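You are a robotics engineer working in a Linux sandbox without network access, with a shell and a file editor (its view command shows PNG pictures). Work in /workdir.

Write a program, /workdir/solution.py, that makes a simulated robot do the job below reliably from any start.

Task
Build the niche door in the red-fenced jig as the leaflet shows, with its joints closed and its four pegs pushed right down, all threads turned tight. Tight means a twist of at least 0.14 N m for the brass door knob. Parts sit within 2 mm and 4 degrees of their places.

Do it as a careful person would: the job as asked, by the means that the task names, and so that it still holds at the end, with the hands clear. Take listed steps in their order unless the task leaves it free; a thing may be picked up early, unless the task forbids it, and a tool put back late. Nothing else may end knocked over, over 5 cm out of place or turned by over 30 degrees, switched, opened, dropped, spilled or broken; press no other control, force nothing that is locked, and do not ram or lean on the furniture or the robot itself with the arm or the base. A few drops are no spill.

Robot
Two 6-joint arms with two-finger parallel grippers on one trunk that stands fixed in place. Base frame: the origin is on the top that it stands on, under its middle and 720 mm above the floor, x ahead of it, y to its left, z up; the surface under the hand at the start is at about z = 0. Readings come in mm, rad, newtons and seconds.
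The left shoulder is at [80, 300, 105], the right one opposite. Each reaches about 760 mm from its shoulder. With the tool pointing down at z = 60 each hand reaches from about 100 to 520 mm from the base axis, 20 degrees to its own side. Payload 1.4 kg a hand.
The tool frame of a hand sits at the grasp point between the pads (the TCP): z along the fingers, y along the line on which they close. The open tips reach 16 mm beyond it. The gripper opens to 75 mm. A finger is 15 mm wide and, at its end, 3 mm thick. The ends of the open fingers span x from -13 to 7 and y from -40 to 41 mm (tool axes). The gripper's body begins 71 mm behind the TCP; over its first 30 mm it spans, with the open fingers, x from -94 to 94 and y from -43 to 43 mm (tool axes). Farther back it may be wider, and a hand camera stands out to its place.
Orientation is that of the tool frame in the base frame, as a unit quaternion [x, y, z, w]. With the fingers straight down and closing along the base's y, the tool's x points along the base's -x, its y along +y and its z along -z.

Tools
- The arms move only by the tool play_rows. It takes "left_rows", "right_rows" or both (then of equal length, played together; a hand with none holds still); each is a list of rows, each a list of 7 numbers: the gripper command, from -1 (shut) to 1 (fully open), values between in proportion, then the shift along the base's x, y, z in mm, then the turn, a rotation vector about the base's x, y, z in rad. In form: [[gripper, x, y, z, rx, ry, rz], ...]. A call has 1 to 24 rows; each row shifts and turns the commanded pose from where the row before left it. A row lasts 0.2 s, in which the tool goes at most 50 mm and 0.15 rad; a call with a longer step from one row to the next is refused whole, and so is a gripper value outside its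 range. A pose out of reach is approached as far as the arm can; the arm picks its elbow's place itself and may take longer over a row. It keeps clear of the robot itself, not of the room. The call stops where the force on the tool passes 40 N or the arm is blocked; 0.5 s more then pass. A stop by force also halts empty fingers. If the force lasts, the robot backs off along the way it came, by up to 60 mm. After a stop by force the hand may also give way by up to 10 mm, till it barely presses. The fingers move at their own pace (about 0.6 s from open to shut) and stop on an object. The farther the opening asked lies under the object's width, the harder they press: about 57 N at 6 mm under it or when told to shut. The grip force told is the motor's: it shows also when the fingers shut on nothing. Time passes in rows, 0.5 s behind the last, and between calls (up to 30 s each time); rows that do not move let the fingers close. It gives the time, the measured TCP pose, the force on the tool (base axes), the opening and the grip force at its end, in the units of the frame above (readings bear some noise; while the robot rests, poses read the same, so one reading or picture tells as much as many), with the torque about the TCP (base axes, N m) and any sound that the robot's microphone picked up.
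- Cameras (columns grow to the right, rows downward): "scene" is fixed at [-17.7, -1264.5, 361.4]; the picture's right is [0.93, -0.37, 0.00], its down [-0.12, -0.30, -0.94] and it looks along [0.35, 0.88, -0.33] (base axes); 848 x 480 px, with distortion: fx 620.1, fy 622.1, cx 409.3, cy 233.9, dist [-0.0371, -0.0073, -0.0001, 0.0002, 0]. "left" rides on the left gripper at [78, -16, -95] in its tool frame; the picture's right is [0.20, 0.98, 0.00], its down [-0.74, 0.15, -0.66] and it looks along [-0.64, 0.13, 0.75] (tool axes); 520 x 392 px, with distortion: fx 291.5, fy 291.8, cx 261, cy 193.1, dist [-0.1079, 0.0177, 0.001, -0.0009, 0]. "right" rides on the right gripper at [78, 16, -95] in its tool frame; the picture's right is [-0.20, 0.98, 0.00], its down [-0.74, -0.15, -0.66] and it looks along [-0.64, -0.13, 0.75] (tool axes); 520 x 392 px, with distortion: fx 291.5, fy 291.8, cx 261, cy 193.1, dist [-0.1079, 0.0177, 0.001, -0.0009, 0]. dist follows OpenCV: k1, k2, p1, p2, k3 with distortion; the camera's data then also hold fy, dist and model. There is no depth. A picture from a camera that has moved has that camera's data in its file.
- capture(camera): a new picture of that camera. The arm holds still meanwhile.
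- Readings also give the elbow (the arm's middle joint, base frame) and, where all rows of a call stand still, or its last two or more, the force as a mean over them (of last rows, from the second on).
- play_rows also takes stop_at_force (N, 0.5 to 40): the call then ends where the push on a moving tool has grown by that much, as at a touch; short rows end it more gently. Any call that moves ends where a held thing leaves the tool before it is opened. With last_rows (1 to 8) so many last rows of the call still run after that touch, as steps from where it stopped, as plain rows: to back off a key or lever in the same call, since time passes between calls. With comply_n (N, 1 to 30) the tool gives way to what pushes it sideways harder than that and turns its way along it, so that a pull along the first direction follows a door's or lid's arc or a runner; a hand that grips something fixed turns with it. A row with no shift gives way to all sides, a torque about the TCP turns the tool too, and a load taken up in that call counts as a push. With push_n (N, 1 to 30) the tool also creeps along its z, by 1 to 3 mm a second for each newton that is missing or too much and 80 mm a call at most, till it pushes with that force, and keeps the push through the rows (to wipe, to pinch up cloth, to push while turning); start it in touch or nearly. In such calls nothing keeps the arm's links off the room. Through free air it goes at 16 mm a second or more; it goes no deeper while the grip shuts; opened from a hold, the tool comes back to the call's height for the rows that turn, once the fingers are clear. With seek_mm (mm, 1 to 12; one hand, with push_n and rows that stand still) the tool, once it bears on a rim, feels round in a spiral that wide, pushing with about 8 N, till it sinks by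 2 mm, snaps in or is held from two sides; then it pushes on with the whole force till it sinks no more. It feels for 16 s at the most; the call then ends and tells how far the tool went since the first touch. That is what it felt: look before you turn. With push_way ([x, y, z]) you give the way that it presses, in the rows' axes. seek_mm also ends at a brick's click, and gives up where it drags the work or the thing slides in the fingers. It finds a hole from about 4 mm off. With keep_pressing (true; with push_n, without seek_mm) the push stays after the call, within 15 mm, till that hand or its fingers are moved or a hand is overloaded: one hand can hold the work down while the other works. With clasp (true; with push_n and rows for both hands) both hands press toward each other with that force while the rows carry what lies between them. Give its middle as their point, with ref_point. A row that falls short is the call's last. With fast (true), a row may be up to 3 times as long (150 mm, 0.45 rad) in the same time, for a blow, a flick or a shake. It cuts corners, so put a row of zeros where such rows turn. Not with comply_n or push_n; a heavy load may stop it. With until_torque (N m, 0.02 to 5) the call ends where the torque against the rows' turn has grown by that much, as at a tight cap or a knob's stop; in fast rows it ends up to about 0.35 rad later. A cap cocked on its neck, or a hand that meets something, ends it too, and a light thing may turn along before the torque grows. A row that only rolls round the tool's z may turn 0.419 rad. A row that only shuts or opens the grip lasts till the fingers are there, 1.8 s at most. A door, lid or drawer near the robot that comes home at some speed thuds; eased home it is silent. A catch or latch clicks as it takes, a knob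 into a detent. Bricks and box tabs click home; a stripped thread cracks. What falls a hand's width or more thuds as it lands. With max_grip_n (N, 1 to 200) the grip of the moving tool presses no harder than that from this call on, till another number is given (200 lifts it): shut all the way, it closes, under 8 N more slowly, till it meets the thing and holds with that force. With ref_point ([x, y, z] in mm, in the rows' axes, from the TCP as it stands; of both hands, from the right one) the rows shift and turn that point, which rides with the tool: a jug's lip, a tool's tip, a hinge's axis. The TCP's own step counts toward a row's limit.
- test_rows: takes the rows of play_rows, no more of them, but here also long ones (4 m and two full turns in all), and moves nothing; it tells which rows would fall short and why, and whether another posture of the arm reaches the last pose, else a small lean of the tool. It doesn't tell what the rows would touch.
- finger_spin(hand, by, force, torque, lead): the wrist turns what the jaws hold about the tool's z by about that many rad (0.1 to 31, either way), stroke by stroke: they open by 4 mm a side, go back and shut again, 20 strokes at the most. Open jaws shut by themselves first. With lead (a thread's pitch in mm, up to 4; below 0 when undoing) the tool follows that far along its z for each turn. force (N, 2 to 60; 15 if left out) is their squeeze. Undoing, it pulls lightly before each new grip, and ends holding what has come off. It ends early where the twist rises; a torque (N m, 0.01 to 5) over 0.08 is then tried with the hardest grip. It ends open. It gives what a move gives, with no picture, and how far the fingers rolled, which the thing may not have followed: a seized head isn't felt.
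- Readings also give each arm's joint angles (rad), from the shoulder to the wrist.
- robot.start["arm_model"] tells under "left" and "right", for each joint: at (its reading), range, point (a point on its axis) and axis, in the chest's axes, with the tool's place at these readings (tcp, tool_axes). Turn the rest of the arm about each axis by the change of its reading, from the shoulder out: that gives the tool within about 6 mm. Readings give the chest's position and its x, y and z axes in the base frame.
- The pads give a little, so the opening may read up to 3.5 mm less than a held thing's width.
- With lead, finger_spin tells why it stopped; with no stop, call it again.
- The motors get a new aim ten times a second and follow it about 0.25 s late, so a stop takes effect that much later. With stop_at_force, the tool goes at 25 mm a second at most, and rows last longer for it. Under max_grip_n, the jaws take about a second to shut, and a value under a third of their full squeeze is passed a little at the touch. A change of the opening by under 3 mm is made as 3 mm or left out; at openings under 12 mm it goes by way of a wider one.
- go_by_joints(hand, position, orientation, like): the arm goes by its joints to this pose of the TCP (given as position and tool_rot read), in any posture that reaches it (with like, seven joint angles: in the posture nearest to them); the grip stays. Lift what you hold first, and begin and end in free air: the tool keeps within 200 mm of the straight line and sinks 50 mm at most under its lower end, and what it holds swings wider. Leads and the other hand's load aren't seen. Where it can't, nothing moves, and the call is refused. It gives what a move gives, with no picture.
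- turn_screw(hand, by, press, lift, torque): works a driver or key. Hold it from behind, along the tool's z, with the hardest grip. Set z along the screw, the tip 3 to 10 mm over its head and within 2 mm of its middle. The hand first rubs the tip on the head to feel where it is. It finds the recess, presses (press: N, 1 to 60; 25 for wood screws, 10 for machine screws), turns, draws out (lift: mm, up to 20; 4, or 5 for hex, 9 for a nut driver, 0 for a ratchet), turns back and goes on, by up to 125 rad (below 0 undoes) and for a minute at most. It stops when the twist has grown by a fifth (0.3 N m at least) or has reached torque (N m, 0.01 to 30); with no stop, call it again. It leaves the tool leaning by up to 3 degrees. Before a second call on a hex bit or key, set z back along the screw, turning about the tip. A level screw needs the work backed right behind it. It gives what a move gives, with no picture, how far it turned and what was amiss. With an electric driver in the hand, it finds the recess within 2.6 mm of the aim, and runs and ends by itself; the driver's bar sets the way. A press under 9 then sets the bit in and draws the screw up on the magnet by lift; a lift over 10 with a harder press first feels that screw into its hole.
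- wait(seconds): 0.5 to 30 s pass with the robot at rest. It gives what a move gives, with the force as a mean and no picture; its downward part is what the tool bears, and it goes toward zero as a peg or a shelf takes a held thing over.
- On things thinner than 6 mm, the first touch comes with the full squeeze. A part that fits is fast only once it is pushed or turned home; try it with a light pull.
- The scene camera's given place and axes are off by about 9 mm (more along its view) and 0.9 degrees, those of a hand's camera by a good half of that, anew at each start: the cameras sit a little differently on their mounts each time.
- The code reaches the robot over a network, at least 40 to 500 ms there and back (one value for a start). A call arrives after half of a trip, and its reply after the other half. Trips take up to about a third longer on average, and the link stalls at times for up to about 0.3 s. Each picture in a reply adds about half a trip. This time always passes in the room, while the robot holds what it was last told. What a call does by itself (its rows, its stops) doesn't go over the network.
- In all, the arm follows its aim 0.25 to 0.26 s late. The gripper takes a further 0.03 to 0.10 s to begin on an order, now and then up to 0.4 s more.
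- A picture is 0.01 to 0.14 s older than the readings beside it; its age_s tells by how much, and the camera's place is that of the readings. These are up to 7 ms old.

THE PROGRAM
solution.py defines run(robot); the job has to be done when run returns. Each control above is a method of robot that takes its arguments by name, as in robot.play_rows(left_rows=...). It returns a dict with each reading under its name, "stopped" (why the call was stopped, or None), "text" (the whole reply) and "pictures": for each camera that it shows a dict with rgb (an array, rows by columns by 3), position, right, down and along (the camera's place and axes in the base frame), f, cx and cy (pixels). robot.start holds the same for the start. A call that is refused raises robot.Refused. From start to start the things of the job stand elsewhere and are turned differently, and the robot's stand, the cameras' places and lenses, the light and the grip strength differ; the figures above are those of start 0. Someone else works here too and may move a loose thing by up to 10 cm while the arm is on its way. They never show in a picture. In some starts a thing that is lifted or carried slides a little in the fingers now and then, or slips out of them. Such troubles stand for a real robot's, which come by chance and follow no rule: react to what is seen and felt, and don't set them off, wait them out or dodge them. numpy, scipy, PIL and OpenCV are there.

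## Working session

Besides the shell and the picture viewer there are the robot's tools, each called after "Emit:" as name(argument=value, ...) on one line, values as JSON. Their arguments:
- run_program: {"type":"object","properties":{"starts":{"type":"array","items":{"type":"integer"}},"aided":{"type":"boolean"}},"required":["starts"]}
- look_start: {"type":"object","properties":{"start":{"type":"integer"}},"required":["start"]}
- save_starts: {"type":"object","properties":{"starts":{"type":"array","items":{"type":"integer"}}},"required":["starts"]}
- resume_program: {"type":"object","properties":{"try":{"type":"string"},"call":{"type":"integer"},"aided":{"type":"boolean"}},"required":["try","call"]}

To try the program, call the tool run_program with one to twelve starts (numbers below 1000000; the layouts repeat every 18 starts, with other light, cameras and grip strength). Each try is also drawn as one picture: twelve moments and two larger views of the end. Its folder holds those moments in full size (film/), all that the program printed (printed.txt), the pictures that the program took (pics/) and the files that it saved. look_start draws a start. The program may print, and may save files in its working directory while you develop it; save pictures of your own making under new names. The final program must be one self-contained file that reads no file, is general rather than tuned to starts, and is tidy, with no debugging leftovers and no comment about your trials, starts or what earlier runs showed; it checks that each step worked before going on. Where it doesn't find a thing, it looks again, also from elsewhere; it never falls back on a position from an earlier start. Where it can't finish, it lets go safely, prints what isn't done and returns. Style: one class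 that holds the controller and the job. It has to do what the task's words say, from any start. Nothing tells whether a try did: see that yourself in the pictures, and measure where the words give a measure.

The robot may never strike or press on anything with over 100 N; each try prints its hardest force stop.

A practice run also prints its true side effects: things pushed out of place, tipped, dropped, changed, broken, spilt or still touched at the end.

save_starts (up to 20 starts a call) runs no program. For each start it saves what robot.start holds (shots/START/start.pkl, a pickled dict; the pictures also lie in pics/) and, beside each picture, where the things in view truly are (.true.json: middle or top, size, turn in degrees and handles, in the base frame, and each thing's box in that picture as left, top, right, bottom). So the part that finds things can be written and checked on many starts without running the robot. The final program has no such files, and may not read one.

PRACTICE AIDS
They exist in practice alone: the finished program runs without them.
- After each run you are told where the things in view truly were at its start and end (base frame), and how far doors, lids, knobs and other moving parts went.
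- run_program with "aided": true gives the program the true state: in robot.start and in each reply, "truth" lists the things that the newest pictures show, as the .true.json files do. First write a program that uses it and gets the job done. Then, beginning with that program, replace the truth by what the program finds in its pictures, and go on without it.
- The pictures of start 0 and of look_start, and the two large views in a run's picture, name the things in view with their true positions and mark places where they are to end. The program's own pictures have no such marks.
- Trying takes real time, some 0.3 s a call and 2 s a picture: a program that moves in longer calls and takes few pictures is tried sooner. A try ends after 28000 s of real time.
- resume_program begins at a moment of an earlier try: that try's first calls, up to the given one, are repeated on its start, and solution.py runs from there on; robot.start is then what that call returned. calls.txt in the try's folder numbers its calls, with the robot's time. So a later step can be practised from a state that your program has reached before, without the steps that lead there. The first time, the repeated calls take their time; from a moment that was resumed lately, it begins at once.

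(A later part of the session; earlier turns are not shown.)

```bash
cd /workdir/dev; cat p3_vision.py
```

```text
# ---------------------------------------------------------------- edge fitting

def pixels(lens, xy):
    """Pixel positions of normalised image points."""
    x, y = xy[..., 0], xy[..., 1]
    k1, k2, p1, p2 = lens["dist"][:4]
    r = x * x + y * y
    gain = 1 + r * (k1 + r * k2)
    return np.stack([lens["f"] * (x * gain + 2 * p1 * x * y + p2 * (r + 2 * x * x)) + lens["cx"],
                     lens["fy"] * (y * gain + p1 * (r + 2 * y * y) + 2 * p2 * x * y) + lens["cy"]], -1)


def sample(image, uv, outside=0):
    uv = uv.astype(np.float32)
    return cv2.remap(image, uv[..., 0], uv[..., 1], cv2.INTER_LINEAR, borderValue=outside)


def unmasked(lens, mount, opening):
    """1 where a hand camera looks past its own gripper."""
    mask = np.zeros(lens["rgb"].shape[:2], np.uint8)
    hulls = [box((-60, 8), np.array([-1, 1]) * max(30 + opening / 2, 50), (-100, -63))]
    hulls += [np.vstack(pair) for finger in finger_sections(opening) for pair in zip(finger, finger[1:])]
    for corners in hulls:
        seen = carry(inv(mount), corners)
        xy = seen[:, :2] / seen[:, 2:]
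        xy = xy[ConvexHull(xy).vertices]
        xy = np.vstack([np.linspace(a, b, 6) for a, b in zip(xy, np.roll(xy, -1, 0))])
        cv2.fillPoly(mask, [np.round(pixels(lens, np.clip(xy, -1.2, 1.2))).astype(np.int32)], 1)
    return 1 - cv2.dilate(mask, cv2.getStructuringElement(cv2.MORPH_ELLIPSE, (9, 9))).astype(np.float32)


def cast(origin, rays, scene):
    """Distance and expected colour of what each ray hits in a scene of (shape, pose) on the table."""
    distance = np.where(rays[:, 2] < -1e-3, -origin[2] / np.minimum(rays[:, 2], -1e-3), 1e6)
    material, facing_up = np.full(len(rays), TABLE), np.ones(len(rays))
    for shape, T in scene:
        start, local = (origin - T[:3, 3]) @ T[:3, :3], rays @ T[:3, :3]
        for solid in shape.solids:
            away = solid.centre - start
            along = local @ away
            near = np.flatnonzero((away @ away - along ** 2 < solid.radius ** 2) & (along - solid.radius < distance))
            if not len(near):
                continue
            slope = local[near] @ solid.faces[:, :3].T + 1e-12
            crossing = -(solid.faces[:, :3] @ start + solid.faces[:, 3]) / slope
            entries = np.where(slope < 0, crossing, -1e9)
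            entry = entries.max(1)
            hit = (entry < np.where(slope > 0, crossing, 1e9).min(1)) & (entry > 0) & (entry < distance[near])
            distance[near[hit]], material[near[hit]] = entry[hit], solid.material
            facing_up[near[hit]] = solid.faces[entries.argmax(1)[hit], :3] @ T[2, :3]
    return distance, COLOURS[material] * (0.62 + 0.38 * np.clip(facing_up, 0, 1))[:, None]


def image_edges(camera, points, tangents):
    """Depth, normalised image point and image normal of edge points."""
    seen, along = (points - camera[:3, 3]) @ camera[:3, :3], tangents @ camera[:3, :3]
    depth = np.maximum(seen[:, 2:], 1.0)
    xy = seen[:, :2] / depth
    return depth, xy, unit((along[:, :2] - xy * along[:, 2:])[:, ::-1] * [-1, 1])


def visible_edges(view, camera, shape, T, scene):
    """Indices of a shape's edge points that should show, and the step in colour expected across each."""
    if not shape.solids:
        return np.arange(len(shape.points)), shape.contrast
    origin, points = camera[:3, 3], carry(T, shape.points)
    toward = (origin - points) @ T[:3, :3]
    a, b = (shape.face_a * toward).sum(1), (shape.face_b * toward).sum(1)
    sharp = (a * b < 0) | ((a > 0) & (b > 0) & ((shape.face_a * shape.face_b).sum(1) < 0.55))
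    depth, xy, normals = image_edges(camera, points, shape.tangents @ T[:3, :3].T)
    free = sample(view.free, pixels(view.lens, np.clip(xy, -2, 2))[None])[0] > 0.99
    shown = np.flatnonzero(sharp & free & (depth[:, 0] > 30) & (size(xy) < 1.35))
    beside = xy[shown] + np.array([-1.6, -0.15, 0.15, 1.6])[:, None, None] * normals[shown] / view.lens["f"]
    beside = beside.reshape(-1, 2)
    distance, colour = cast(origin, unit(np.c_[beside, np.ones(len(beside))]) @ camera[:3, :3].T, scene)
    distance, colour = distance.reshape(4, -1), colour.reshape(4, -1, 3)
    step = colour[2] - colour[1]
    keep = ((np.abs(distance[1:3].min(0) - size(points[shown] - origin)) < 2) & (size(step) > 15)
            & ((unit(colour[3] - colour[0]) * unit(step)).sum(1) > 0.9))
    # An outline that is darker than its background is told from its shadow by hue more than by brightness.
    inward = np.where(distance[1] > distance[2], 1.0, -1.0)[:, None]
    background = unit(np.where(inward > 0, colour[1], colour[2]))
    step -= 0.6 * inward * background * np.minimum((inward * step * background).sum(1, keepdims=True), 0)
    return shown[keep], step[keep]


def match_edges(view, xy, normals, contrast, reach):
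    """Searches each normal for the expected step in colour; gives the points found and their weights."""
    steps = np.arange(-np.ceil(reach.max()) - 3, np.ceil(reach.max()) + 3.1, 0.5)
    uv = pixels(view.lens, xy[:, None] + steps[:, None] * normals[:, None] / view.lens["f"])
    profile = np.einsum("nsc,nc->ns", sample(view.image, uv), unit(contrast))
    slope = (profile[:, 4:] + profile[:, 3:-1] - profile[:, 1:-3] - profile[:, :-4]) / 2
    free = sample(view.free, uv) > 0.99
    steps, share = steps[2:-2], slope / size(contrast)[:, None]
    peak = free[:, 4:] & free[:, :-4] & (slope > 4) & (share > 0.12)
    peak[:, 1:-1] &= (slope[:, 1:-1] >= slope[:, 2:]) & (slope[:, 1:-1] > slope[:, :-2])
    peak[:, [0, -1]] = False
    score = peak * np.minimum(share, 0.7) * np.exp(-0.5 * (1.5 * steps / reach[:, None]) ** 2)
    rows, best = np.arange(len(xy)), np.clip(score.argmax(1), 1, len(steps) - 2)
    a, b, c = (slope[rows, best + k] for k in (-1, 0, 1))
    found = score[rows, best] > 1e-3
    offset = found * (steps[best] + 0.25 * (a - c) / np.minimum(a - 2 * b + c, -1e-6))
    return xy + normals * offset[:, None] / view.lens["f"], found * np.clip(b / 40, 0, 1)


def linearise(view, poses, owner, points, tangents):
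    """Image points and normals of edge points, and how they move, in pixels, with the camera and the bodies."""
    camera, turns = poses[0], poses[owner, :3, :3]
    levers = np.einsum("nij,nj->ni", turns, points)
    points = levers + poses[owner, :3, 3]
    depth, xy, normals = image_edges(camera, points, np.einsum("nij,nj->ni", turns, tangents))
    slope = (np.c_[normals, -(normals * xy).sum(1)] * view.lens["f"] / depth) @ camera[:3, :3].T
    jacobian = np.zeros((len(points), len(poses), 6))
    jacobian[:, 0] = -np.c_[slope, np.cross(points - camera[:3, 3], slope)]
    jacobian[np.arange(len(points)), owner] = np.c_[slope, np.cross(levers, slope)]
    return xy, normals, jacobian.reshape(len(points), -1)


def fit_edges(view, poses, shapes, scenery, prior, start):
    """Fits the camera (poses[0]) and the shapes (the other poses) to a picture, under a Gaussian prior."""
    step, eye, widest = start, np.eye(len(prior)), np.inf
    for limit in (30, 22, 15, 10, 6, 4, 2.5, 2):
        if limit > 1.6 * widest + 2.5:
            continue
        now = moved(poses, step.reshape(-1, 6))
        scene = list(zip(shapes, now[1:])) + scenery
        shown = [visible_edges(view, now[0], shape, T, scene) for shape, T in zip(shapes, now[1:])]
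        owner = np.concatenate([np.full(len(index), k + 1) for k, (index, _) in enumerate(shown)])
        if len(owner) < 8:
            return None
        points = np.vstack([shape.points[index] for shape, (index, _) in zip(shapes, shown)])
        tangents = np.vstack([shape.tangents[index] for shape, (index, _) in zip(shapes, shown)])
        xy, normals, jacobian = linearise(view, now, owner, points, tangents)
        doubt = 3 * np.sqrt(((jacobian @ prior) * jacobian).sum(1))
        widest, reach = doubt.max(), np.clip(doubt, 2, limit)
        targets, weights = match_edges(view, xy, normals, np.vstack([c for _, c in shown]), reach)
        scale = np.maximum(0.4, reach / 5)
        for _ in range(3):
            xy, normals, jacobian = linearise(view, moved(poses, step.reshape(-1, 6)), owner, points, tangents)
            miss = ((xy - targets) * normals).sum(1) * view.lens["f"]
            trust = weights / (scale ** 2 + miss ** 2) / 4
            information = jacobian.T @ (jacobian * trust[:, None])
            pull = np.linalg.solve(eye + information @ prior, information @ step - jacobian.T @ (trust * miss))
            step = prior @ pull
    good, axis = (weights > 0) & (np.abs(miss) < 1), np.abs(tangents).argmax(1)
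    counts, shares = np.bincount(owner, minlength=len(poses))[1:], np.zeros(len(shapes))
    for k in np.flatnonzero(counts):
        own = owner == k + 1
        crosswise = own & (axis != np.bincount(axis[own]).argmax())
        shares[k] = min(good[own].mean(), good[crosswise].mean() + 0.15 if crosswise.sum() >= 8 else 1)
    return Record(poses=moved(poses, step.reshape(-1, 6)), pull=pull, counts=counts, shares=shares, xy=xy, good=good,
                  support=(2 * good * np.exp(-1.5 * miss ** 2) - 1).sum() - pull @ step / 2, surprise=pull @ step,
                  gain=np.linalg.solve(eye + information @ prior, information))


# ---------------------------------------------------------------- first guesses

CELL, UNSEEN = 4.0, -99.0
GROUND = np.stack(np.meshgrid(np.arange(20, 780, CELL), np.arange(-1020, 1020, CELL), indexing="ij"), -1)
# Things as seen from above, in layers: a colour, the heights at which it shows, and its outline as boxes.
FOOTPRINTS = {
    "jig": [("wood", (19, 29), [(-125, 125, -22.5, 22.5)]),
            ("red", (18,), [(-142, 142, 23, 44), (-146, -122, -157, 23), (122, 146, -157, 23)])],
    "leaflet": [("white", (5,), [(0, 14, -210, 210)])],
    "studded stile": [("wood", (5, 17), [(-125, 125, -22.5, 22.5)])],
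    "rail": [("wood", (7, 14), [(-75, 75, -22.5, 22.5), (-107, 107, -15.5, 15.5)])],
    "slat": [("wood", (5, 14), [(-83, 83, -27, 27)])],
}
BOARDS = ("studded stile", "rail", "slat")


def balanced(rgb):
    """A hand camera's picture without its colour cast, judged by the grey body of the gripper."""
    grey = rgb[-45:-5, 215:305].mean((0, 1)) + 3
    return (rgb * (grey.mean() / grey) ** 0.65).astype(np.float32)


def colour_masks(image):
    logs = np.log(cv2.GaussianBlur(image, (0, 0), 0.8) + 3)
    warm, red, light = logs[..., 0] - logs[..., 2], logs[..., 0] - logs[..., 1], np.exp(logs.mean(-1))
    return {"red": red > 0.45, "wood": (warm > 0.16) & (red < 0.45),
            "white": (np.abs(warm - 0.03) < 0.19) & (light > 140),
            "walnut": (warm > 0.1) & (red > 0.4 * warm) & (red < 0.45) & (light < 105),
            "brass": (warm > 0.6) & (red < 0.27 * warm)}


def project(lens, camera, points):
    """Pixel positions of points; far outside the picture where the camera cannot see them."""
    seen = (points - camera[:3, 3]) @ camera[:3, :3]
    xy = seen[..., :2] / np.maximum(seen[..., 2:], 1.0)
    return np.where(size(xy)[..., None] < 1.4, pixels(lens, np.clip(xy, -2, 2)), UNSEEN)


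def sight_lines(lens, camera, uv):
    matrix = np.array([[lens["f"], 0, lens["cx"]], [0, lens["fy"], lens["cy"]], [0, 0, 1]])
    xy = cv2.undistortPoints(np.array(uv, float)[:, None], matrix, np.array(lens["dist"], float))[:, 0]
    return unit(np.c_[xy, np.ones(len(xy))]) @ camera[:3, :3].T


@cache
def template(kind, layer, yaw):
    """Weights that reward a layer's colour inside its outline and any other colour just around it."""
    boxes = FOOTPRINTS[kind][layer][2]
    half = int(size(np.abs(boxes).max(0)[[1, 2]]) / CELL) + 5
    cells = np.stack(np.meshgrid(*[np.arange(-half, half + 1) * CELL] * 2, indexing="ij"), -1)
    x, y = np.moveaxis(cells @ flat(yaw=yaw)[:2, :2], -1, 0)
    away = np.min([np.max([x0 - x, x - x1, y0 - y, y - y1], axis=0) for x0, x1, y0, y1 in boxes], axis=0)
    inside, around = away < -1, (away > 1) & (away < 13) & ((kind != "leaflet") | (x < 0) | (np.abs(y) > 210))
    return (inside / inside.sum() - around / around.sum()).astype(np.float32)


def footprint_guesses(view, kind):
    """Poses at which a thing's footprint matches the unexplained colours of a view."""
    plans = []
    for colour, levels, _ in FOOTPRINTS[kind]:
        signs = np.where(view.masks[colour], 1, -1).astype(np.float32) * view.unexplained
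        plans.append(np.min([sample(signs, project(view.lens, view.camera, np.insert(GROUND, 2, z, -1)))
                             for z in levels], axis=0) * (size(GROUND - view.camera[:2, 3]) < 720))
    marked = np.argwhere(plans[-1] > 0.5)
    if len(marked) < 100:
        return
    crop = tuple(slice(max(low - 40, 0), high + 40) for low, high in zip(marked.min(0), marked.max(0)))
    yaws = range(0, 180 if kind in BOARDS else 360, 4)
    scores = np.mean([[cv2.filter2D(plan[crop], -1, template(kind, layer, yaw), borderType=cv2.BORDER_CONSTANT)
                       for yaw in yaws] for layer, plan in enumerate(plans)], axis=0)
    best = scores.max(0)
    for _ in range(4 if kind in BOARDS else 1):
        i, j = np.unravel_index(best.argmax(), best.shape)
        if best[i, j] > (0.35 if kind == "jig" else 0.9):
            T = flat(*GROUND[crop][i, j], 0, yaws[scores[:, i, j].argmax()])
            yield Record(kind=kind, view=view, score=best[i, j], centre=spot(T, 10 * UP),
                         poses=[T, T @ flat(yaw=180)] if kind in BOARDS else [T])
            best[(np.abs((GROUND[crop] - T[:2, 3]) @ T[:2, :2]) < (130, 35)).all(-1)] = 0


def blob_guesses(view, kind, heights):
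    """Poses at which a peg or the knob, standing or lying, would explain a blob of its colour."""
    mask = view.masks["walnut" if kind == "peg" else "wood"] & (view.unexplained > 0.5)
    _, labels, stats, centres = cv2.connectedComponentsWithStats(mask.astype(np.uint8))
    origin = view.camera[:3, 3]
    for label in np.flatnonzero(stats[1:, 4] > 20) + 1:
        blob = labels == label
        along = cv2.PCACompute(np.argwhere(blob)[:, ::-1].astype(float), None)[1][0]
        rays = sight_lines(view.lens, view.camera, centres[label] + np.outer([0, 1], along))
        ray, (dx, dy, _) = rays[0], np.diff(rays / rays[:, 2:], axis=0)[0]
        area = stats[label, 4] * ((origin[2] - 15) / ray[2] / view.lens["f"]) ** 2 * (ray @ view.camera[:3, 2]) ** 3
        fitting = 70 < area < 600 if kind == "peg" else 350 < area < 1300 and view.masks["brass"][blob].mean() > 0.25
        if ray[2] > -0.3 or not fitting:
            continue
        wide, narrow = (cv2.dilate(blob.astype(np.uint8), np.ones((width, width))) for width in (9, 5))
        alone = (view.unexplained * ~view.masks["wood"])[wide > narrow].mean()
        lying = flat(yaw=np.degrees(np.arctan2(dy, dx))) @ about(1, 90)
        poses = []
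        for level in (0, PLATE_TOP, 16, RACK_TOP, 19, 28, 31):
            for turn, height in [(np.eye(4), 18), (lying, 5)][:1 + (kind == "peg")]:
                sunk = RACK_DEPTH * (level == RACK_TOP and height == 18)
                centre = origin + ray * (level + height - sunk / 2 - origin[2]) / ray[2]
                if abs(height_at(heights, centre) - level) < 0.5 and (np.abs(centre[:2] - (400, 0)) < (380, 980)).all():
                    poses.append(pose(centre - sunk / 2 * UP) @ turn @ pose(-18 * UP))
        if poses and alone > 0.3:
            yield Record(kind=kind, view=view, score=alone - ray[2], centre=spot(poses[0], 18 * UP), poses=poses)
```

```bash
cd /workdir/dev; cat p4_class.py
```

```text
# ---------------------------------------------------------------- the job

MAP_ORIGIN, MAP_CELL, MAP_SIZE = np.array([-150.0, -1100.0]), 2.0, (525, 1100)
WIDTHS = {"rail": 45.0, "studded stile": 45.0, "slat": 55.0, "peg": 10.0, "knob": 30.0}
TIP_HEIGHTS = {"rail": 8.7, "studded stile": 4.0, "slat": 3.0, "peg": 22.0, "knob": 9.0}
GRIP_SPANS = {"rail": 70.0, "studded stile": 90.0, "slat": 60.0}
ROUND = ("peg", "knob")
GRIP_ROOM = 20.0
LIGHT_GRIP = 8.0
REGRIP_COST = 4.5
RESTING = spread((1.5, 1.5, 0.1), (0.05, 0.05, 1.0))


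def height_at(heights, points):
    cells = np.clip(((points[..., :2] - MAP_ORIGIN) / MAP_CELL + 0.5).astype(int), 0, np.array(MAP_SIZE) - 1)
    return heights[cells[..., 0], cells[..., 1]]


def doubt_of(kind, mm):
    """The spread of a pose on the table that is known to about so many mm."""
    return spread((mm, mm, 0.1), (0.05, 0.05, min(mm, 6) * (2 if kind == "peg" else 0.5)))


def tip_depth(pitch):
    """How far the fingertips lie below the TCP."""
    return 15.8 * np.cos(np.radians(pitch)) + 6.4 * np.sin(np.radians(np.maximum(pitch, -16)))


class DoorBuilder:
    """Holds the estimate of the scene, the arms' controller and the steps of the job."""

    def __init__(self, robot):
        self.robot, self.reading = robot, robot.start
        self.random = np.random.default_rng(0)
        self.covariance, self.arms, self.bodies = np.zeros((0, 0)), {}, []
        chest = frame(robot.start["chest position"], robot.start["chest axes"])
        for hand in HANDS:
            arm = self.arms[hand] = arm_geometry(robot.start["arm_model"][hand], chest)
            arm.error, arm.slot = ERROR_MEAN.copy(), self.allot(ERROR_SPREAD)
            arm.grip, arm.read, arm.aim, arm.anchored = 1.0, arm.tool, None, False
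            arm.camera = self.new_body("camera", nominal_mount(hand), spread((5.5, 3, 5), 0.7), hand)
            self.take_reading(hand, robot.start)
        self.jig, self.grooved, self.studded, self.knob, self.leaflet = (
            self.new_body(kind) for kind in ("jig", "grooved stile", "studded stile", "knob", "leaflet"))
        self.rails, self.slats, self.pegs = (
            [self.new_body(kind) for _ in range(count)] for kind, count in (("rail", 2), ("slat", 3), ("peg", 4)))
        self.trial = self.new_body("trial")

    # ---- the estimate

    def allot(self, deviations):
        used = len(self.covariance)
        self.covariance = np.pad(self.covariance, (0, len(deviations)))
        self.covariance[used:, used:] = np.diag(deviations ** 2)
        return np.arange(used, len(self.covariance))

    def new_body(self, kind, T=None, deviations=np.zeros(6), holder=None):
        """A body's T is its pose in its holder's tool frame, else in the base frame; None until it is found."""
        self.bodies.append(Record(kind=kind, shape=SHAPES.get(kind), T=T, holder=holder, slot=self.allot(deviations),
                                  fitted=False))
        return self.bodies[-1]

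    def assume(self, body, T, deviations, holder=None):
        body.T, body.holder = T, holder
        self.covariance[body.slot] = self.covariance[:, body.slot] = 0
        self.loosen(body.slot, deviations)

    def loosen(self, slot, deviations):
        self.covariance[slot, slot] += deviations ** 2

    def take_reading(self, hand, reading):
        """Moves an arm's estimate to a reading; what was known of its slack fades with the distance."""
        arm = self.arms[hand]
        read = pose(reading[hand + "_position"], Rotation.from_quat(reading[hand + "_tool_rot"]).as_rotvec())
        step, slack = between(arm.read, read), arm.slot[18:]
        kept = np.exp(-(size(step[:3]) + 200 * size(step[3:])) / 60)
        arm.error[18:] *= kept
        self.covariance[slack] *= kept
        self.covariance[:, slack] *= kept
        self.loosen(slack, SLACK * np.sqrt(1 - kept ** 2))
        arm.read, arm.q = read, np.array(reading[hand + "_joint angles"])[JOINTS]
        arm.opening, arm.force = reading[hand + "_grip_width"], np.array(reading[hand + "_ft_force"])

    def tool(self, hand):
        return true_tool(self.arms[hand], self.arms[hand].error)

    def where(self, body):
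        return body.T if body.holder is None else self.tool(body.holder) @ body.T

    def known(self):
        return [body for body in self.bodies if body.T is not None and body.shape and body.shape.solids]

    def held(self, hand):
        return next((body for body in self.known() if body.holder == hand), None)

    def sensitivity(self, body):
        """How a body's pose in the base frame depends on the filter's state."""
        rows = np.zeros((6, len(self.covariance)))
        rows[:, body.slot] = np.eye(6)
        if body.holder:
            arm, tool = self.arms[body.holder], self.tool(body.holder)
            nudged = true_tool(arm, arm.error + 1e-5 * np.eye(len(arm.error))) @ body.T
            rows[:, arm.slot] = between(tool @ body.T, nudged).T / 1e-5
            rows[:, body.slot] = np.kron(np.eye(2), tool[:3, :3])
        return rows

    def fit(self, view, bodies, starts=1, guess=None):
        """The best fit of these bodies to a view, from one or several starts; the first may be guessed to lie elsewhere."""
        members = [self.arms[view.hand].camera] + bodies
        poses = np.array([self.where(body) for body in members])
        rows = np.vstack([self.sensitivity(body) for body in members])
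        prior = rows @ self.covariance @ rows.T + np.diag(np.tile(spread(0.1, 0.04), len(members)) ** 2)
        scenery = [(body.shape, self.where(body)) for body in self.known() if not any(body is b for b in bodies)]
        best = None
        for attempt in range(starts):
            start = np.linalg.cholesky(prior) @ self.random.normal(size=len(prior)) * (attempt > 0)
            if guess is not None:
                seen = np.eye(6, len(prior), 6) - np.eye(6, len(prior))
                seen[:3, 3:6] = np.cross(np.eye(3), poses[1, :3, 3] - poses[0, :3, 3])
                miss = between(poses[1], guess) - seen @ start
                start += prior @ seen.T @ np.linalg.solve(seen @ prior @ seen.T + np.diag(spread(4, 2) ** 2), miss)
            fit = fit_edges(view, poses, [body.shape for body in bodies], scenery, prior, start)
            if fit:
                fit.rows, fit.bodies = rows, bodies
                best = fit if best is None or fit.support > best.support else best
                if (best.shares >= 0.75)[best.counts > 0].all():
                    break
        return best

    def accept(self, fit):
        link = self.covariance @ fit.rows.T
        change = link @ fit.pull
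        self.covariance -= link @ fit.gain @ link.T
        self.covariance = (self.covariance + self.covariance.T) / 2
        for arm in self.arms.values():
            arm.error += change[arm.slot]
        for body in self.bodies:
            if body.T is not None:
                body.T = moved(body.T, change[body.slot])

    def make_view(self, hand, picture, reading):
        free = unmasked(picture, self.arms[hand].camera.T, reading[hand + "_grip_width"])
        image = balanced(picture["rgb"])
        return Record(hand=hand, lens=picture, reading=reading, image=image, masks=colour_masks(image), free=free)

    def calibrate_mount(self, hand, picture):
        """Finds where the camera sits on the hand from the outline of the open fingers."""
        fingers = self.new_body("fingers", np.eye(4), holder=hand)
        fingers.shape = finger_outline(self.arms[hand].opening)
        view = self.make_view(hand, picture, self.reading)
        view.free[:] = 1
        fit = self.fit(view, [fingers], starts=12)
        if fit and fit.shares[0] > 0.6:
            self.accept(fit)
            return True
        return False

    def study(self, view, starts=1):
        """Refines the estimate with a view; gives the bodies that it confirms."""
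        self.take_reading(view.hand, view.reading)
        camera = self.where(self.arms[view.hand].camera)
        scene = [(body.shape, self.where(body)) for body in self.known()]
        bodies = [body for body, (shape, T) in zip(self.known(), scene)
                  if len(visible_edges(view, camera, shape, T, scene)[0]) >= 12]
        while bodies:
            fit = self.fit(view, bodies, starts)
            if fit is None:
                break
            if fit.shares.min() >= 0.5:
                self.accept(fit)
                return bodies
            bodies = [body for body, share in zip(bodies, fit.shares) if share >= 0.5 or share > fit.shares.min() + 0.2]
        return []

    def capture(self, hand):
        return self.make_view(hand, self.robot.capture(camera=hand)["pictures"][hand], self.reading)

    def look(self, hand, part=None, starts=1):
        """Takes a picture and learns from it; tells whether it confirms the part."""
        return any(part is None or body is part for body in self.study(self.capture(hand), starts))

    # ---- room to move

    def heights(self, without=None, margin=4.0):
        """A map of how high things stand on the table, widened by a margin."""
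        heights = np.zeros(MAP_SIZE, np.float32)
        solids = [carry(body.T, solid.corners) for body in self.known() if body is not without and not body.holder
                  for solid in body.shape.solids]
        solids += [lathe([(radius, top)], *arm.base[:2]) for arm in self.arms.values()
                   for radius, top in ((75, 8), (50, 130))]
        for corners in sorted(solids, key=lambda c: c[:, 2].max()):
            cells = np.round((corners[:, :2] - MAP_ORIGIN) / MAP_CELL).astype(np.int32)[:, ::-1]
            cv2.fillConvexPoly(heights, cv2.convexHull(cells.copy()), float(corners[:, 2].max()))
        width = 2 * int(margin / MAP_CELL) + 1
        return cv2.dilate(heights, cv2.getStructuringElement(cv2.MORPH_ELLIPSE, (width, width)))

    def clearance(self, hand, tools, opening, heights, load=None):
        """How far the hand, its wrist and what it carries stay above everything, at these tool poses."""
        arm, points = self.arms[hand], hand_points(opening)
        if load:
            points = np.vstack([points, carry(load.T, load.shape.points[::5])])
        wrist, z = spot(tools, arm.wrist), tools[..., :3, 2]
        side = np.cross(UP, unit((wrist - arm.base) * [1, 1, 0]))
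        motor = [wrist + 115 * unit(np.cross(z, side)) + 30 * (z + k * side) for k in (-1, 1)]
        points = np.concatenate([carry(tools, points), np.stack(motor, -2)], -2)
        return (points[..., 2] - height_at(heights, points)).min(-1)

    # ---- motion

    def note(self, reply):
        self.reading = {**self.reading, **reply}
        for hand in HANDS:
            self.take_reading(hand, self.reading)
        return reply["stopped"]

    def play(self, hand, steps, **options):
        """Plays steps of the commanded pose."""
        rows = [[self.arms[hand].grip, *map(float, step)] for step in steps]
        for first in range(0, len(rows), 24):
            stopped = self.note(self.robot.play_rows(**{hand + "_rows": rows[first:first + 24]}, **options))
            if stopped:
                self.arms[hand].aim = None
                raise RuntimeError(f"the {hand} arm was stopped: {stopped}")

    def press(self, hand, *path, force=np.zeros(3), stride=6.0):
        """Follows a path in touch with things, pressing with a force where they hold the tool to the path."""
        arm = self.arms[hand]
        aims = posture(arm, np.array([self.tool(hand), *path]))
        aims[1:] += strain(arm, aims[-1], force)
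        aims[0] = aims[0] if arm.aim is None else arm.aim
        aims = np.clip(aims, *arm.limits.T)
        reads = forward(arm, aims)[-1]
        steps = between(reads[:-1], reads[1:])
        parts = np.maximum(size(steps[:, :3]) / stride, size(steps[:, 3:]) / 0.12).astype(int) + 1
        arm.aim = aims[-1]
        self.play(hand, np.repeat(steps / parts[:, None], parts, axis=0))

    def glide(self, hand, *path, stride=20.0):
        """Moves through free air."""
        self.press(hand, *path, stride=stride)
        self.arms[hand].aim = None

    def settle(self, hand, target, within=1.0):
        """Goes to a pose close by and takes out what the soft joints leave over; False if something is in the way."""
        free = self.arms[hand].force
        for attempt in range(4):
            miss = between(self.tool(hand), target)
            if size(miss[:3]) < within and size(miss[3:]) < np.radians(0.4 * within):
                break
            self.glide(hand, moved(target, -0.25 * miss * (attempt > 0)), stride=8.0)
            if self.arms[hand].force[2] - free[2] > 4.5 and self.tool(hand)[2, 3] > target[2, 3] + 2:
                return False
        return True

    def travel(self, hand, target):
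        """Goes up as far as needed, across by the joints, and down to the target."""
        arm, load, start = self.arms[hand], self.held(hand), self.tool(hand)
        heights, opening = self.heights(margin=10), 37.5 * (arm.grip + 1)
        opening = arm.opening if load else max(opening, arm.opening)
        for level in np.arange(min(start[2, 3], target[2, 3]), 260, 8):
            ends = np.array([moved(T, max(level - T[2, 3], 0) * UP) for T in (start, target)])
            first, last = inverse(arm, ends)
            count = int(max(np.abs(last - first) / [0.06, 0.06, 0.09, 0.1, 0.1, 0.1])) + 2
            path = forward(arm, np.linspace(first, last, count))[-1]
            path[:, 2, 3] = np.linspace(*ends[:, 2, 3], count)
            path[[0, -1]] = ends
            dense = np.concatenate([moved(path[:-1], t * between(path[:-1], path[1:])) for t in (0, 0.33, 0.67, 1)])
            if self.clearance(hand, dense, opening, heights, load).min() > 12:
                self.glide(hand, *path, target, stride=28.0 if load else 40.0)
                return
        raise RuntimeError(f"the {hand} arm has no free way")

    def set_opening(self, hand, opening, **options):
        self.arms[hand].grip = float(np.clip(opening / 37.5 - 1, -1, 1))
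        self.play(hand, np.zeros((1, 6)), **options)

    def park(self, hand):
        arm, yaw = self.arms[hand], 80.0 if hand == "left" else -80.0
        target = flat(*arm.base, yaw) @ pointing(210, 0, 130, 0, 5)
        if size(between(self.tool(hand), target)[:3]) > 30:
            self.travel(hand, target)

    def take_turn(self, hand):
        """Gets the other arm out of this one's way."""
        self.park(HANDS[1 - HANDS.index(hand)])
```

```bash
cd /workdir/dev; cat p5_search.py p6_handling.py
```

```text
    # ---- finding things

    def revisit(self, view):
        """Puts the estimate back to the moment of a view and marks the pixels that no known thing explains."""
        self.take_reading(view.hand, view.reading)
        view.camera, view.unexplained = self.where(self.arms[view.hand].camera), view.free.copy()
        for body in self.known():
            for solid in body.shape.solids:
                points = carry(self.where(body), solid.corners)
                points = np.linspace(points[:, None], points[None], 7 if len(points) < 13 else 2).reshape(-1, 3)
                uv = project(view.lens, view.camera, points)
                uv = uv[uv[:, 0] != UNSEEN].round().astype(np.int32)
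                if len(uv) and solid.material != PLATE:
                    cv2.fillConvexPoly(view.unexplained, cv2.convexHull(uv), 0)
        view.unexplained = cv2.erode(view.unexplained, np.ones((5, 5)))

    def find_jig(self, views):
        """Finds the jig with its stile in one arm's views, which ties that arm to it; tells whether it did."""
        known, guesses = self.jig.T is not None, []
        for view in views:
            self.revisit(view)
            view.unexplained = view.free
            guesses += footprint_guesses(view, "jig")
        for guess in sorted(guesses, key=lambda guess: -guess.score)[:6]:
            self.take_reading(guess.view.hand, guess.view.reading)
            if not known:
                self.assume(self.jig, guess.poses[0], np.zeros(6))
                self.assume(self.grooved, self.jig.T @ flat(0, 0, PLATE_TOP, 180), RESTING)
                both = np.r_[self.jig.slot, self.grooved.slot]
                self.covariance[np.ix_(both, both)] += np.kron(np.ones((2, 2)), np.diag(spread((15, 15, 0), (0, 0, 4)) ** 2))
            fit = self.fit(guess.view, [self.jig, self.grooved], starts=12, guess=guess.poses[0])
            if fit and fit.shares.min() > 0.6 and fit.counts.min() > 60 and fit.surprise < 60:
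                self.accept(fit)
                return True
        if not known:
            self.jig.T = self.grooved.T = None
        return False

    def witnesses(self, views, kind, T):
        """The few views that show a thing at T best."""
        points = carry(T, SHAPES[kind].points[::4])
        shown = [sample(view.free, project(view.lens, view.camera, points[None])).mean() for view in views]
        worth = [share / size(view.camera[:3, 3] - T[:3, 3]) ** 2 for share, view in zip(shown, views)]
        return [views[k] for k in np.argsort(worth)[::-1][:4] if shown[k] > 0.3 and worth[k] > 0.3 * max(worth)]

    def weigh(self, kind, T, origin, witnesses):
        """Fits a guess to the view that it came from, and finds how well the witnesses bear it out."""
        body, fits = self.trial, []
        body.kind, body.shape = kind, SHAPES[kind]
        self.assume(body, T, doubt_of(kind, 25 if kind == "leaflet" else 8))
        self.take_reading(origin.hand, origin.reading)
        fit = self.fit(origin, [body], starts=8)
        if fit and fit.shares[0] > 0.6:
            self.assume(body, fit.poses[1], doubt_of(kind, 2.5))
            for view in witnesses:
                self.take_reading(view.hand, view.reading)
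                fits.append(self.fit(view, [body], starts=2))
        fits, T, body.T = [fit for fit in fits if fit], body.T, None
        credible = fits and np.average([fit.shares[0] for fit in fits], weights=[fit.counts[0] for fit in fits]) > 0.6
        return Record(kind=kind, T=T, support=sum(fit.support for fit in fits) if credible else -np.inf)

    def missing(self, kinds):
        return [body for body in self.bodies if body.kind in kinds and body.T is None and body is not self.trial]

    def occupied(self, point):
        """Whether a known part is at this point."""
        return any((solid.faces[:, :3] @ spot(inv(self.where(body)), point) + solid.faces[:, 3]).max() < 4
                   for body in self.known() if body is not self.jig for solid in body.shape.solids)

    def discover(self, views, kinds):
        """Finds in the views what is missing of these kinds of things, which may be taken for each other."""
        guesses, heights = [], self.heights(margin=0)
        for view in views if self.missing(kinds) else []:
            self.revisit(view)
            for kind in kinds:
                guesses += blob_guesses(view, kind, heights) if kind in ROUND else footprint_guesses(view, kind)
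        guesses.sort(key=lambda guess: -guess.score)
        for _ in range(25):
            guesses = [guess for guess in guesses if not self.occupied(guess.centre)]
            if not guesses or not self.missing(kinds):
                break
            first = guesses[0]
            reach = (70, 20, 99) if first.kind in BOARDS else 5 if first.kind in ROUND else (40, 150, 99)
            near = [g for g in guesses if (np.abs((g.centre - first.centre) @ first.poses[0][:3, :3]) < reach).all()]
            rivals = [g for kind in kinds for g in [g for g in near if g.kind == kind][:4 // len(kinds)]]
            guesses = [guess for guess in guesses if not any(guess is rival for rival in rivals)]
            witnesses = self.witnesses(views, first.kind, first.poses[0])
            best = max((self.weigh(g.kind, T, g.view, witnesses) for g in rivals for T in g.poses),
                       key=lambda trial: trial.support)
            self.debug_guess(first, best)
            if best.support > 0 and self.missing([best.kind]) and not self.occupied(spot(best.T, 10 * UP)):
                body = self.missing([best.kind])[0]
                self.assume(body, best.T, doubt_of(best.kind, 3))
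                for view in witnesses:
                    self.study(view, starts=2)

    def debug_guess(self, guess, best):
        pass

    def examine(self, views):
        """Finds in the views what is still missing."""
        for hand, arm in self.arms.items():
            arm.anchored = arm.anchored or self.find_jig([view for view in views if view.hand == hand])
        views = [view for view in views if self.arms[view.hand].anchored]
        for view in views:
            self.revisit(view)
        for view in sorted(views, key=lambda view: size(view.camera[:2, 3] - self.jig.T[:2, 3])):
            self.study(view, starts=3)
        for kinds in (["leaflet"], BOARDS, ROUND):
            self.discover(views, kinds)
        for hand in HANDS:
            self.take_reading(hand, self.reading)

    # ---- choosing grips

    def grips(self, part):
        """Tool poses in the part's frame with their costs, and the ways it may lie in the fingers when taken."""
        if part.kind in ROUND:
            offset, yaw, pitch = combinations([0], [0], [0, 8, 16, 24, 32, -10, -20])
            ways, way_costs = flat(yaw=np.arange(0, 360, 15)), np.zeros(24)
        else:
            offset, yaw, pitch = combinations(np.array([0, 0.4, -0.4, 0.8, -0.8]) * GRIP_SPANS[part.kind], [0, 180],
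                                              [0, 10, 20, 28, -12])
            rolls = np.array([0, 5, -5, 10, -10])
            ways, way_costs = pose((0, 0, 9)) @ about(0, rolls) @ pose((0, 0, -9)), np.abs(rolls) / 4
        poses = pointing(offset, 0, 0, yaw, pitch) @ pose((0, 0, -9))
        poses[:, 2, 3] = TIP_HEIGHTS[part.kind] + tip_depth(pitch)
        return Record(poses=poses, pitch=pitch, costs=np.abs(pitch) / 25 + np.abs(offset) / 40,
                      ways=ways, way_costs=way_costs)

    def effort(self, hand, tools, opening, heights):
        """How awkward these tool poses are for an arm; infinite where it cannot work there."""
        arm = self.arms[hand]
        room = np.minimum(leeway(arm, tools), leeway(arm, moved(tools, 35 * UP)))
        cost = np.where(room > 0.05, 0.12 / np.clip(room, 0.05, 0.4), np.inf)
        cost += np.maximum(170 - size((tools[..., :3, 3] - arm.base)[..., :2]), 0) / 15
        possible = np.isfinite(cost)
        if possible.any():
            free = self.clearance(hand, tools[possible], opening, heights) > -1
            cost[possible] += np.where(free, 0, np.inf)
        return cost

    def resting_places(self, part):
        """Free, level places on the table or the jig's plate: poses by position and yaw, and which are free."""
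        x, y, yaw = (v.reshape(-1, 12) for v in
                     combinations(np.arange(170, 460, 45), np.arange(-470, 471, 45), np.arange(0, 360, 30)))
        under = height_at(self.heights(part, margin=16), carry(flat(x, y, 0, yaw), part.shape.points[::3]))
        level = under.max(-1)
        free = (level - under.min(-1) < 0.5) & (level < PLATE_TOP + 1)
        rows = free.any(1)
        return flat(x, y, level, yaw)[rows], free[rows]

    def plan(self, parts, goals, upright=False):
        """The next carry: one of the parts to one of the goals, or else to a place where it can be taken anew.

        Each goal is a list of poses that the part must be brought to in one grip.
        """
        direct, indirect = [], []
        for part in parts:
            grips, heights, width = self.grips(part), self.heights(part), WIDTHS[part.kind]
            takes = part.T @ grips.ways[:, None] @ grips.poses
            starts, ends = {}, {}
            for hand in HANDS:
                start = self.effort(hand, takes, width + GRIP_ROOM, heights) + grips.way_costs[:, None]
                end = self.effort(hand, goals[:, :, None] @ grips.poses, width + 6, heights).max(1) + 1.5 * grips.costs
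                end[:, upright & (grips.pitch != 0)] = np.inf
                end += 1.5 * ((goals[:, None, -1] @ grips.poses)[..., 1, 0] > 0.7) * (part.kind == "rail")
                starts[hand], ends[hand] = start, end
                grip = np.argmin(start.min(0) + end.min(0))
                way, goal = start[:, grip].argmin(), end[:, grip].argmin()
                direct.append(Record(cost=start[way, grip] + end[goal, grip], part=part, hand=hand, goal=goal,
                                     way=grips.ways[way], hold=grips.poses[grip], rest=None))
            indirect.append((part, grips, heights, starts, ends))
        plans = direct
        if min(plan.cost for plan in direct) > REGRIP_COST:
            plans = direct + [plan for options in indirect for plan in self.stop_overs(goals, *options)]
        best = min(plans, key=lambda plan: plan.cost)
        return best if np.isfinite(best.cost) else None

    def stop_overs(self, goals, part, grips, heights, starts, ends):
        places, free = self.resting_places(part)
        if not len(places):
            return
        there = {hand: self.effort(hand, places[:, :, None] @ grips.poses, WIDTHS[part.kind] + GRIP_ROOM, heights)
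                 + np.where(free, 0, np.inf)[..., None] for hand in HANDS}
        onward = np.min([(there[hand] + ends[hand].min(0)).min(-1) for hand in HANDS], axis=0)
        if part.kind in ROUND:
            onward = onward.min(1, keepdims=True)
        distance = size(places[..., :2, 3] - goals[:, 0, :2, 3].mean(0))
        onward = np.minimum(onward, 30 + distance / 50) + distance / 400
        for hand in HANDS:
            cost = there[hand] + starts[hand].min(0) + grips.costs / 2 + onward[..., None]
            place, yaw, grip = np.unravel_index(cost.argmin(), cost.shape)
            way = starts[hand][:, grip].argmin()
            yield Record(cost=cost[place, yaw, grip] + REGRIP_COST - 1, part=part, hand=hand, goal=None,
                         way=grips.ways[way], hold=grips.poses[grip], rest=places[place, yaw])

    # ---- taking and putting down

    def fetch(self, parts, goals, upright=False):
        """Gets one of the parts into a grip that suits one of the goals; gives the plan that did it."""
        for _ in range(10):
            plan = self.plan(parts, goals, upright)
            if plan is None:
                raise RuntimeError(f"no {parts[0].kind} can be reached")
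            if plan.part.kind in ROUND:
                plan.part.T, plan.way = plan.part.T @ plan.way, np.eye(4)
            if self.take(plan.hand, plan.part, plan.way @ plan.hold):
                if plan.rest is None:
                    return plan
                self.put_down(plan.hand, plan.part, plan.rest)
        raise RuntimeError(f"the {parts[0].kind} could not be taken")

    def sight(self, hand, part):
        """Looks for a part where it is expected, and around there; tells whether it has kept its place."""
        before = part.T
        self.loosen(part.slot, spread((3, 3, 0), (0, 0, 0 if part.kind in ROUND else 2)))
        if not self.look(hand, part, starts=4):
            self.search(part)
            return False
        return size(between(before, part.T)[:3]) < 12

    def take(self, hand, part, grip):
        """Takes a part and lifts it a little; False if it has to be planned anew."""
        width = WIDTHS[part.kind]
        self.take_turn(hand)
        self.arms[hand].grip = (width + GRIP_ROOM) / 37.5 - 1
        self.travel(hand, moved(part.T @ grip, 35 * UP))
        if not self.sight(hand, part):
            return False
        self.settle(hand, moved(part.T @ grip, 30 * UP), within=2.0)
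        self.glide(hand, moved(part.T @ grip, 4 * UP), stride=10.0)
        if not self.look(hand, part):
            self.rise(hand, 35)
            return False
        self.settle(hand, part.T @ grip)
        lying = inv(self.tool(hand)) @ part.T
        self.set_opening(hand, 0, max_grip_n=200)
        if abs(self.arms[hand].opening - width + 1) > 3.5:
            self.set_opening(hand, width + GRIP_ROOM)
            self.rise(hand, 35)
            return False
        across = lying[:3, 1] * np.sign(lying[1, 1])
        if part.kind in ROUND:
            across = unit([0, 1, 0] - lying[:3, 2] * lying[1, 2])
        lying = pose((0, 0, 9), np.cross(across, [0, 1, 0])) @ pose((0, 0, -9)) @ lying
        lying[1, 3] = 0
        self.assume(part, lying, spread((1.5, 0.3, 1.5), (0.6, 1.5, 0.6)), hand)
        self.rise(hand, 20)
        return True

    def rise(self, hand, height):
        self.glide(hand, moved(self.tool(hand), height * UP), stride=12.0)

    def tool_for(self, part, T):
        """The tool pose that puts a held part at T."""
        return T @ inv(part.T)

    def check_hold(self, hand, part):
        """Measures how a held part lies in the fingers, where it may have slid."""
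        self.loosen(part.slot, spread((1.5, 0.1, 1.5), (0.3, 1.5, 0.3)))
        return self.look(hand, part, starts=4)

    def let_go(self, hand, part, level, room=GRIP_ROOM):
        """Opens the fingers from a part that rests at the given level."""
        T = self.where(part)
        self.assume(part, flat(T[0, 3], T[1, 3], level, heading(T)), RESTING)
        self.set_opening(hand, WIDTHS[part.kind] + room)

    def put_down(self, hand, part, T):
        self.travel(hand, self.tool_for(part, moved(T, 15 * UP)))
        self.check_hold(hand, part)
        self.settle(hand, self.tool_for(part, moved(T, 4 * UP)), within=1.2)
        self.glide(hand, self.tool_for(part, moved(T, -2 * UP)), stride=3.0)
        self.let_go(hand, part, T[2, 3])
        self.rise(hand, 35)
        self.look(hand, part)
```

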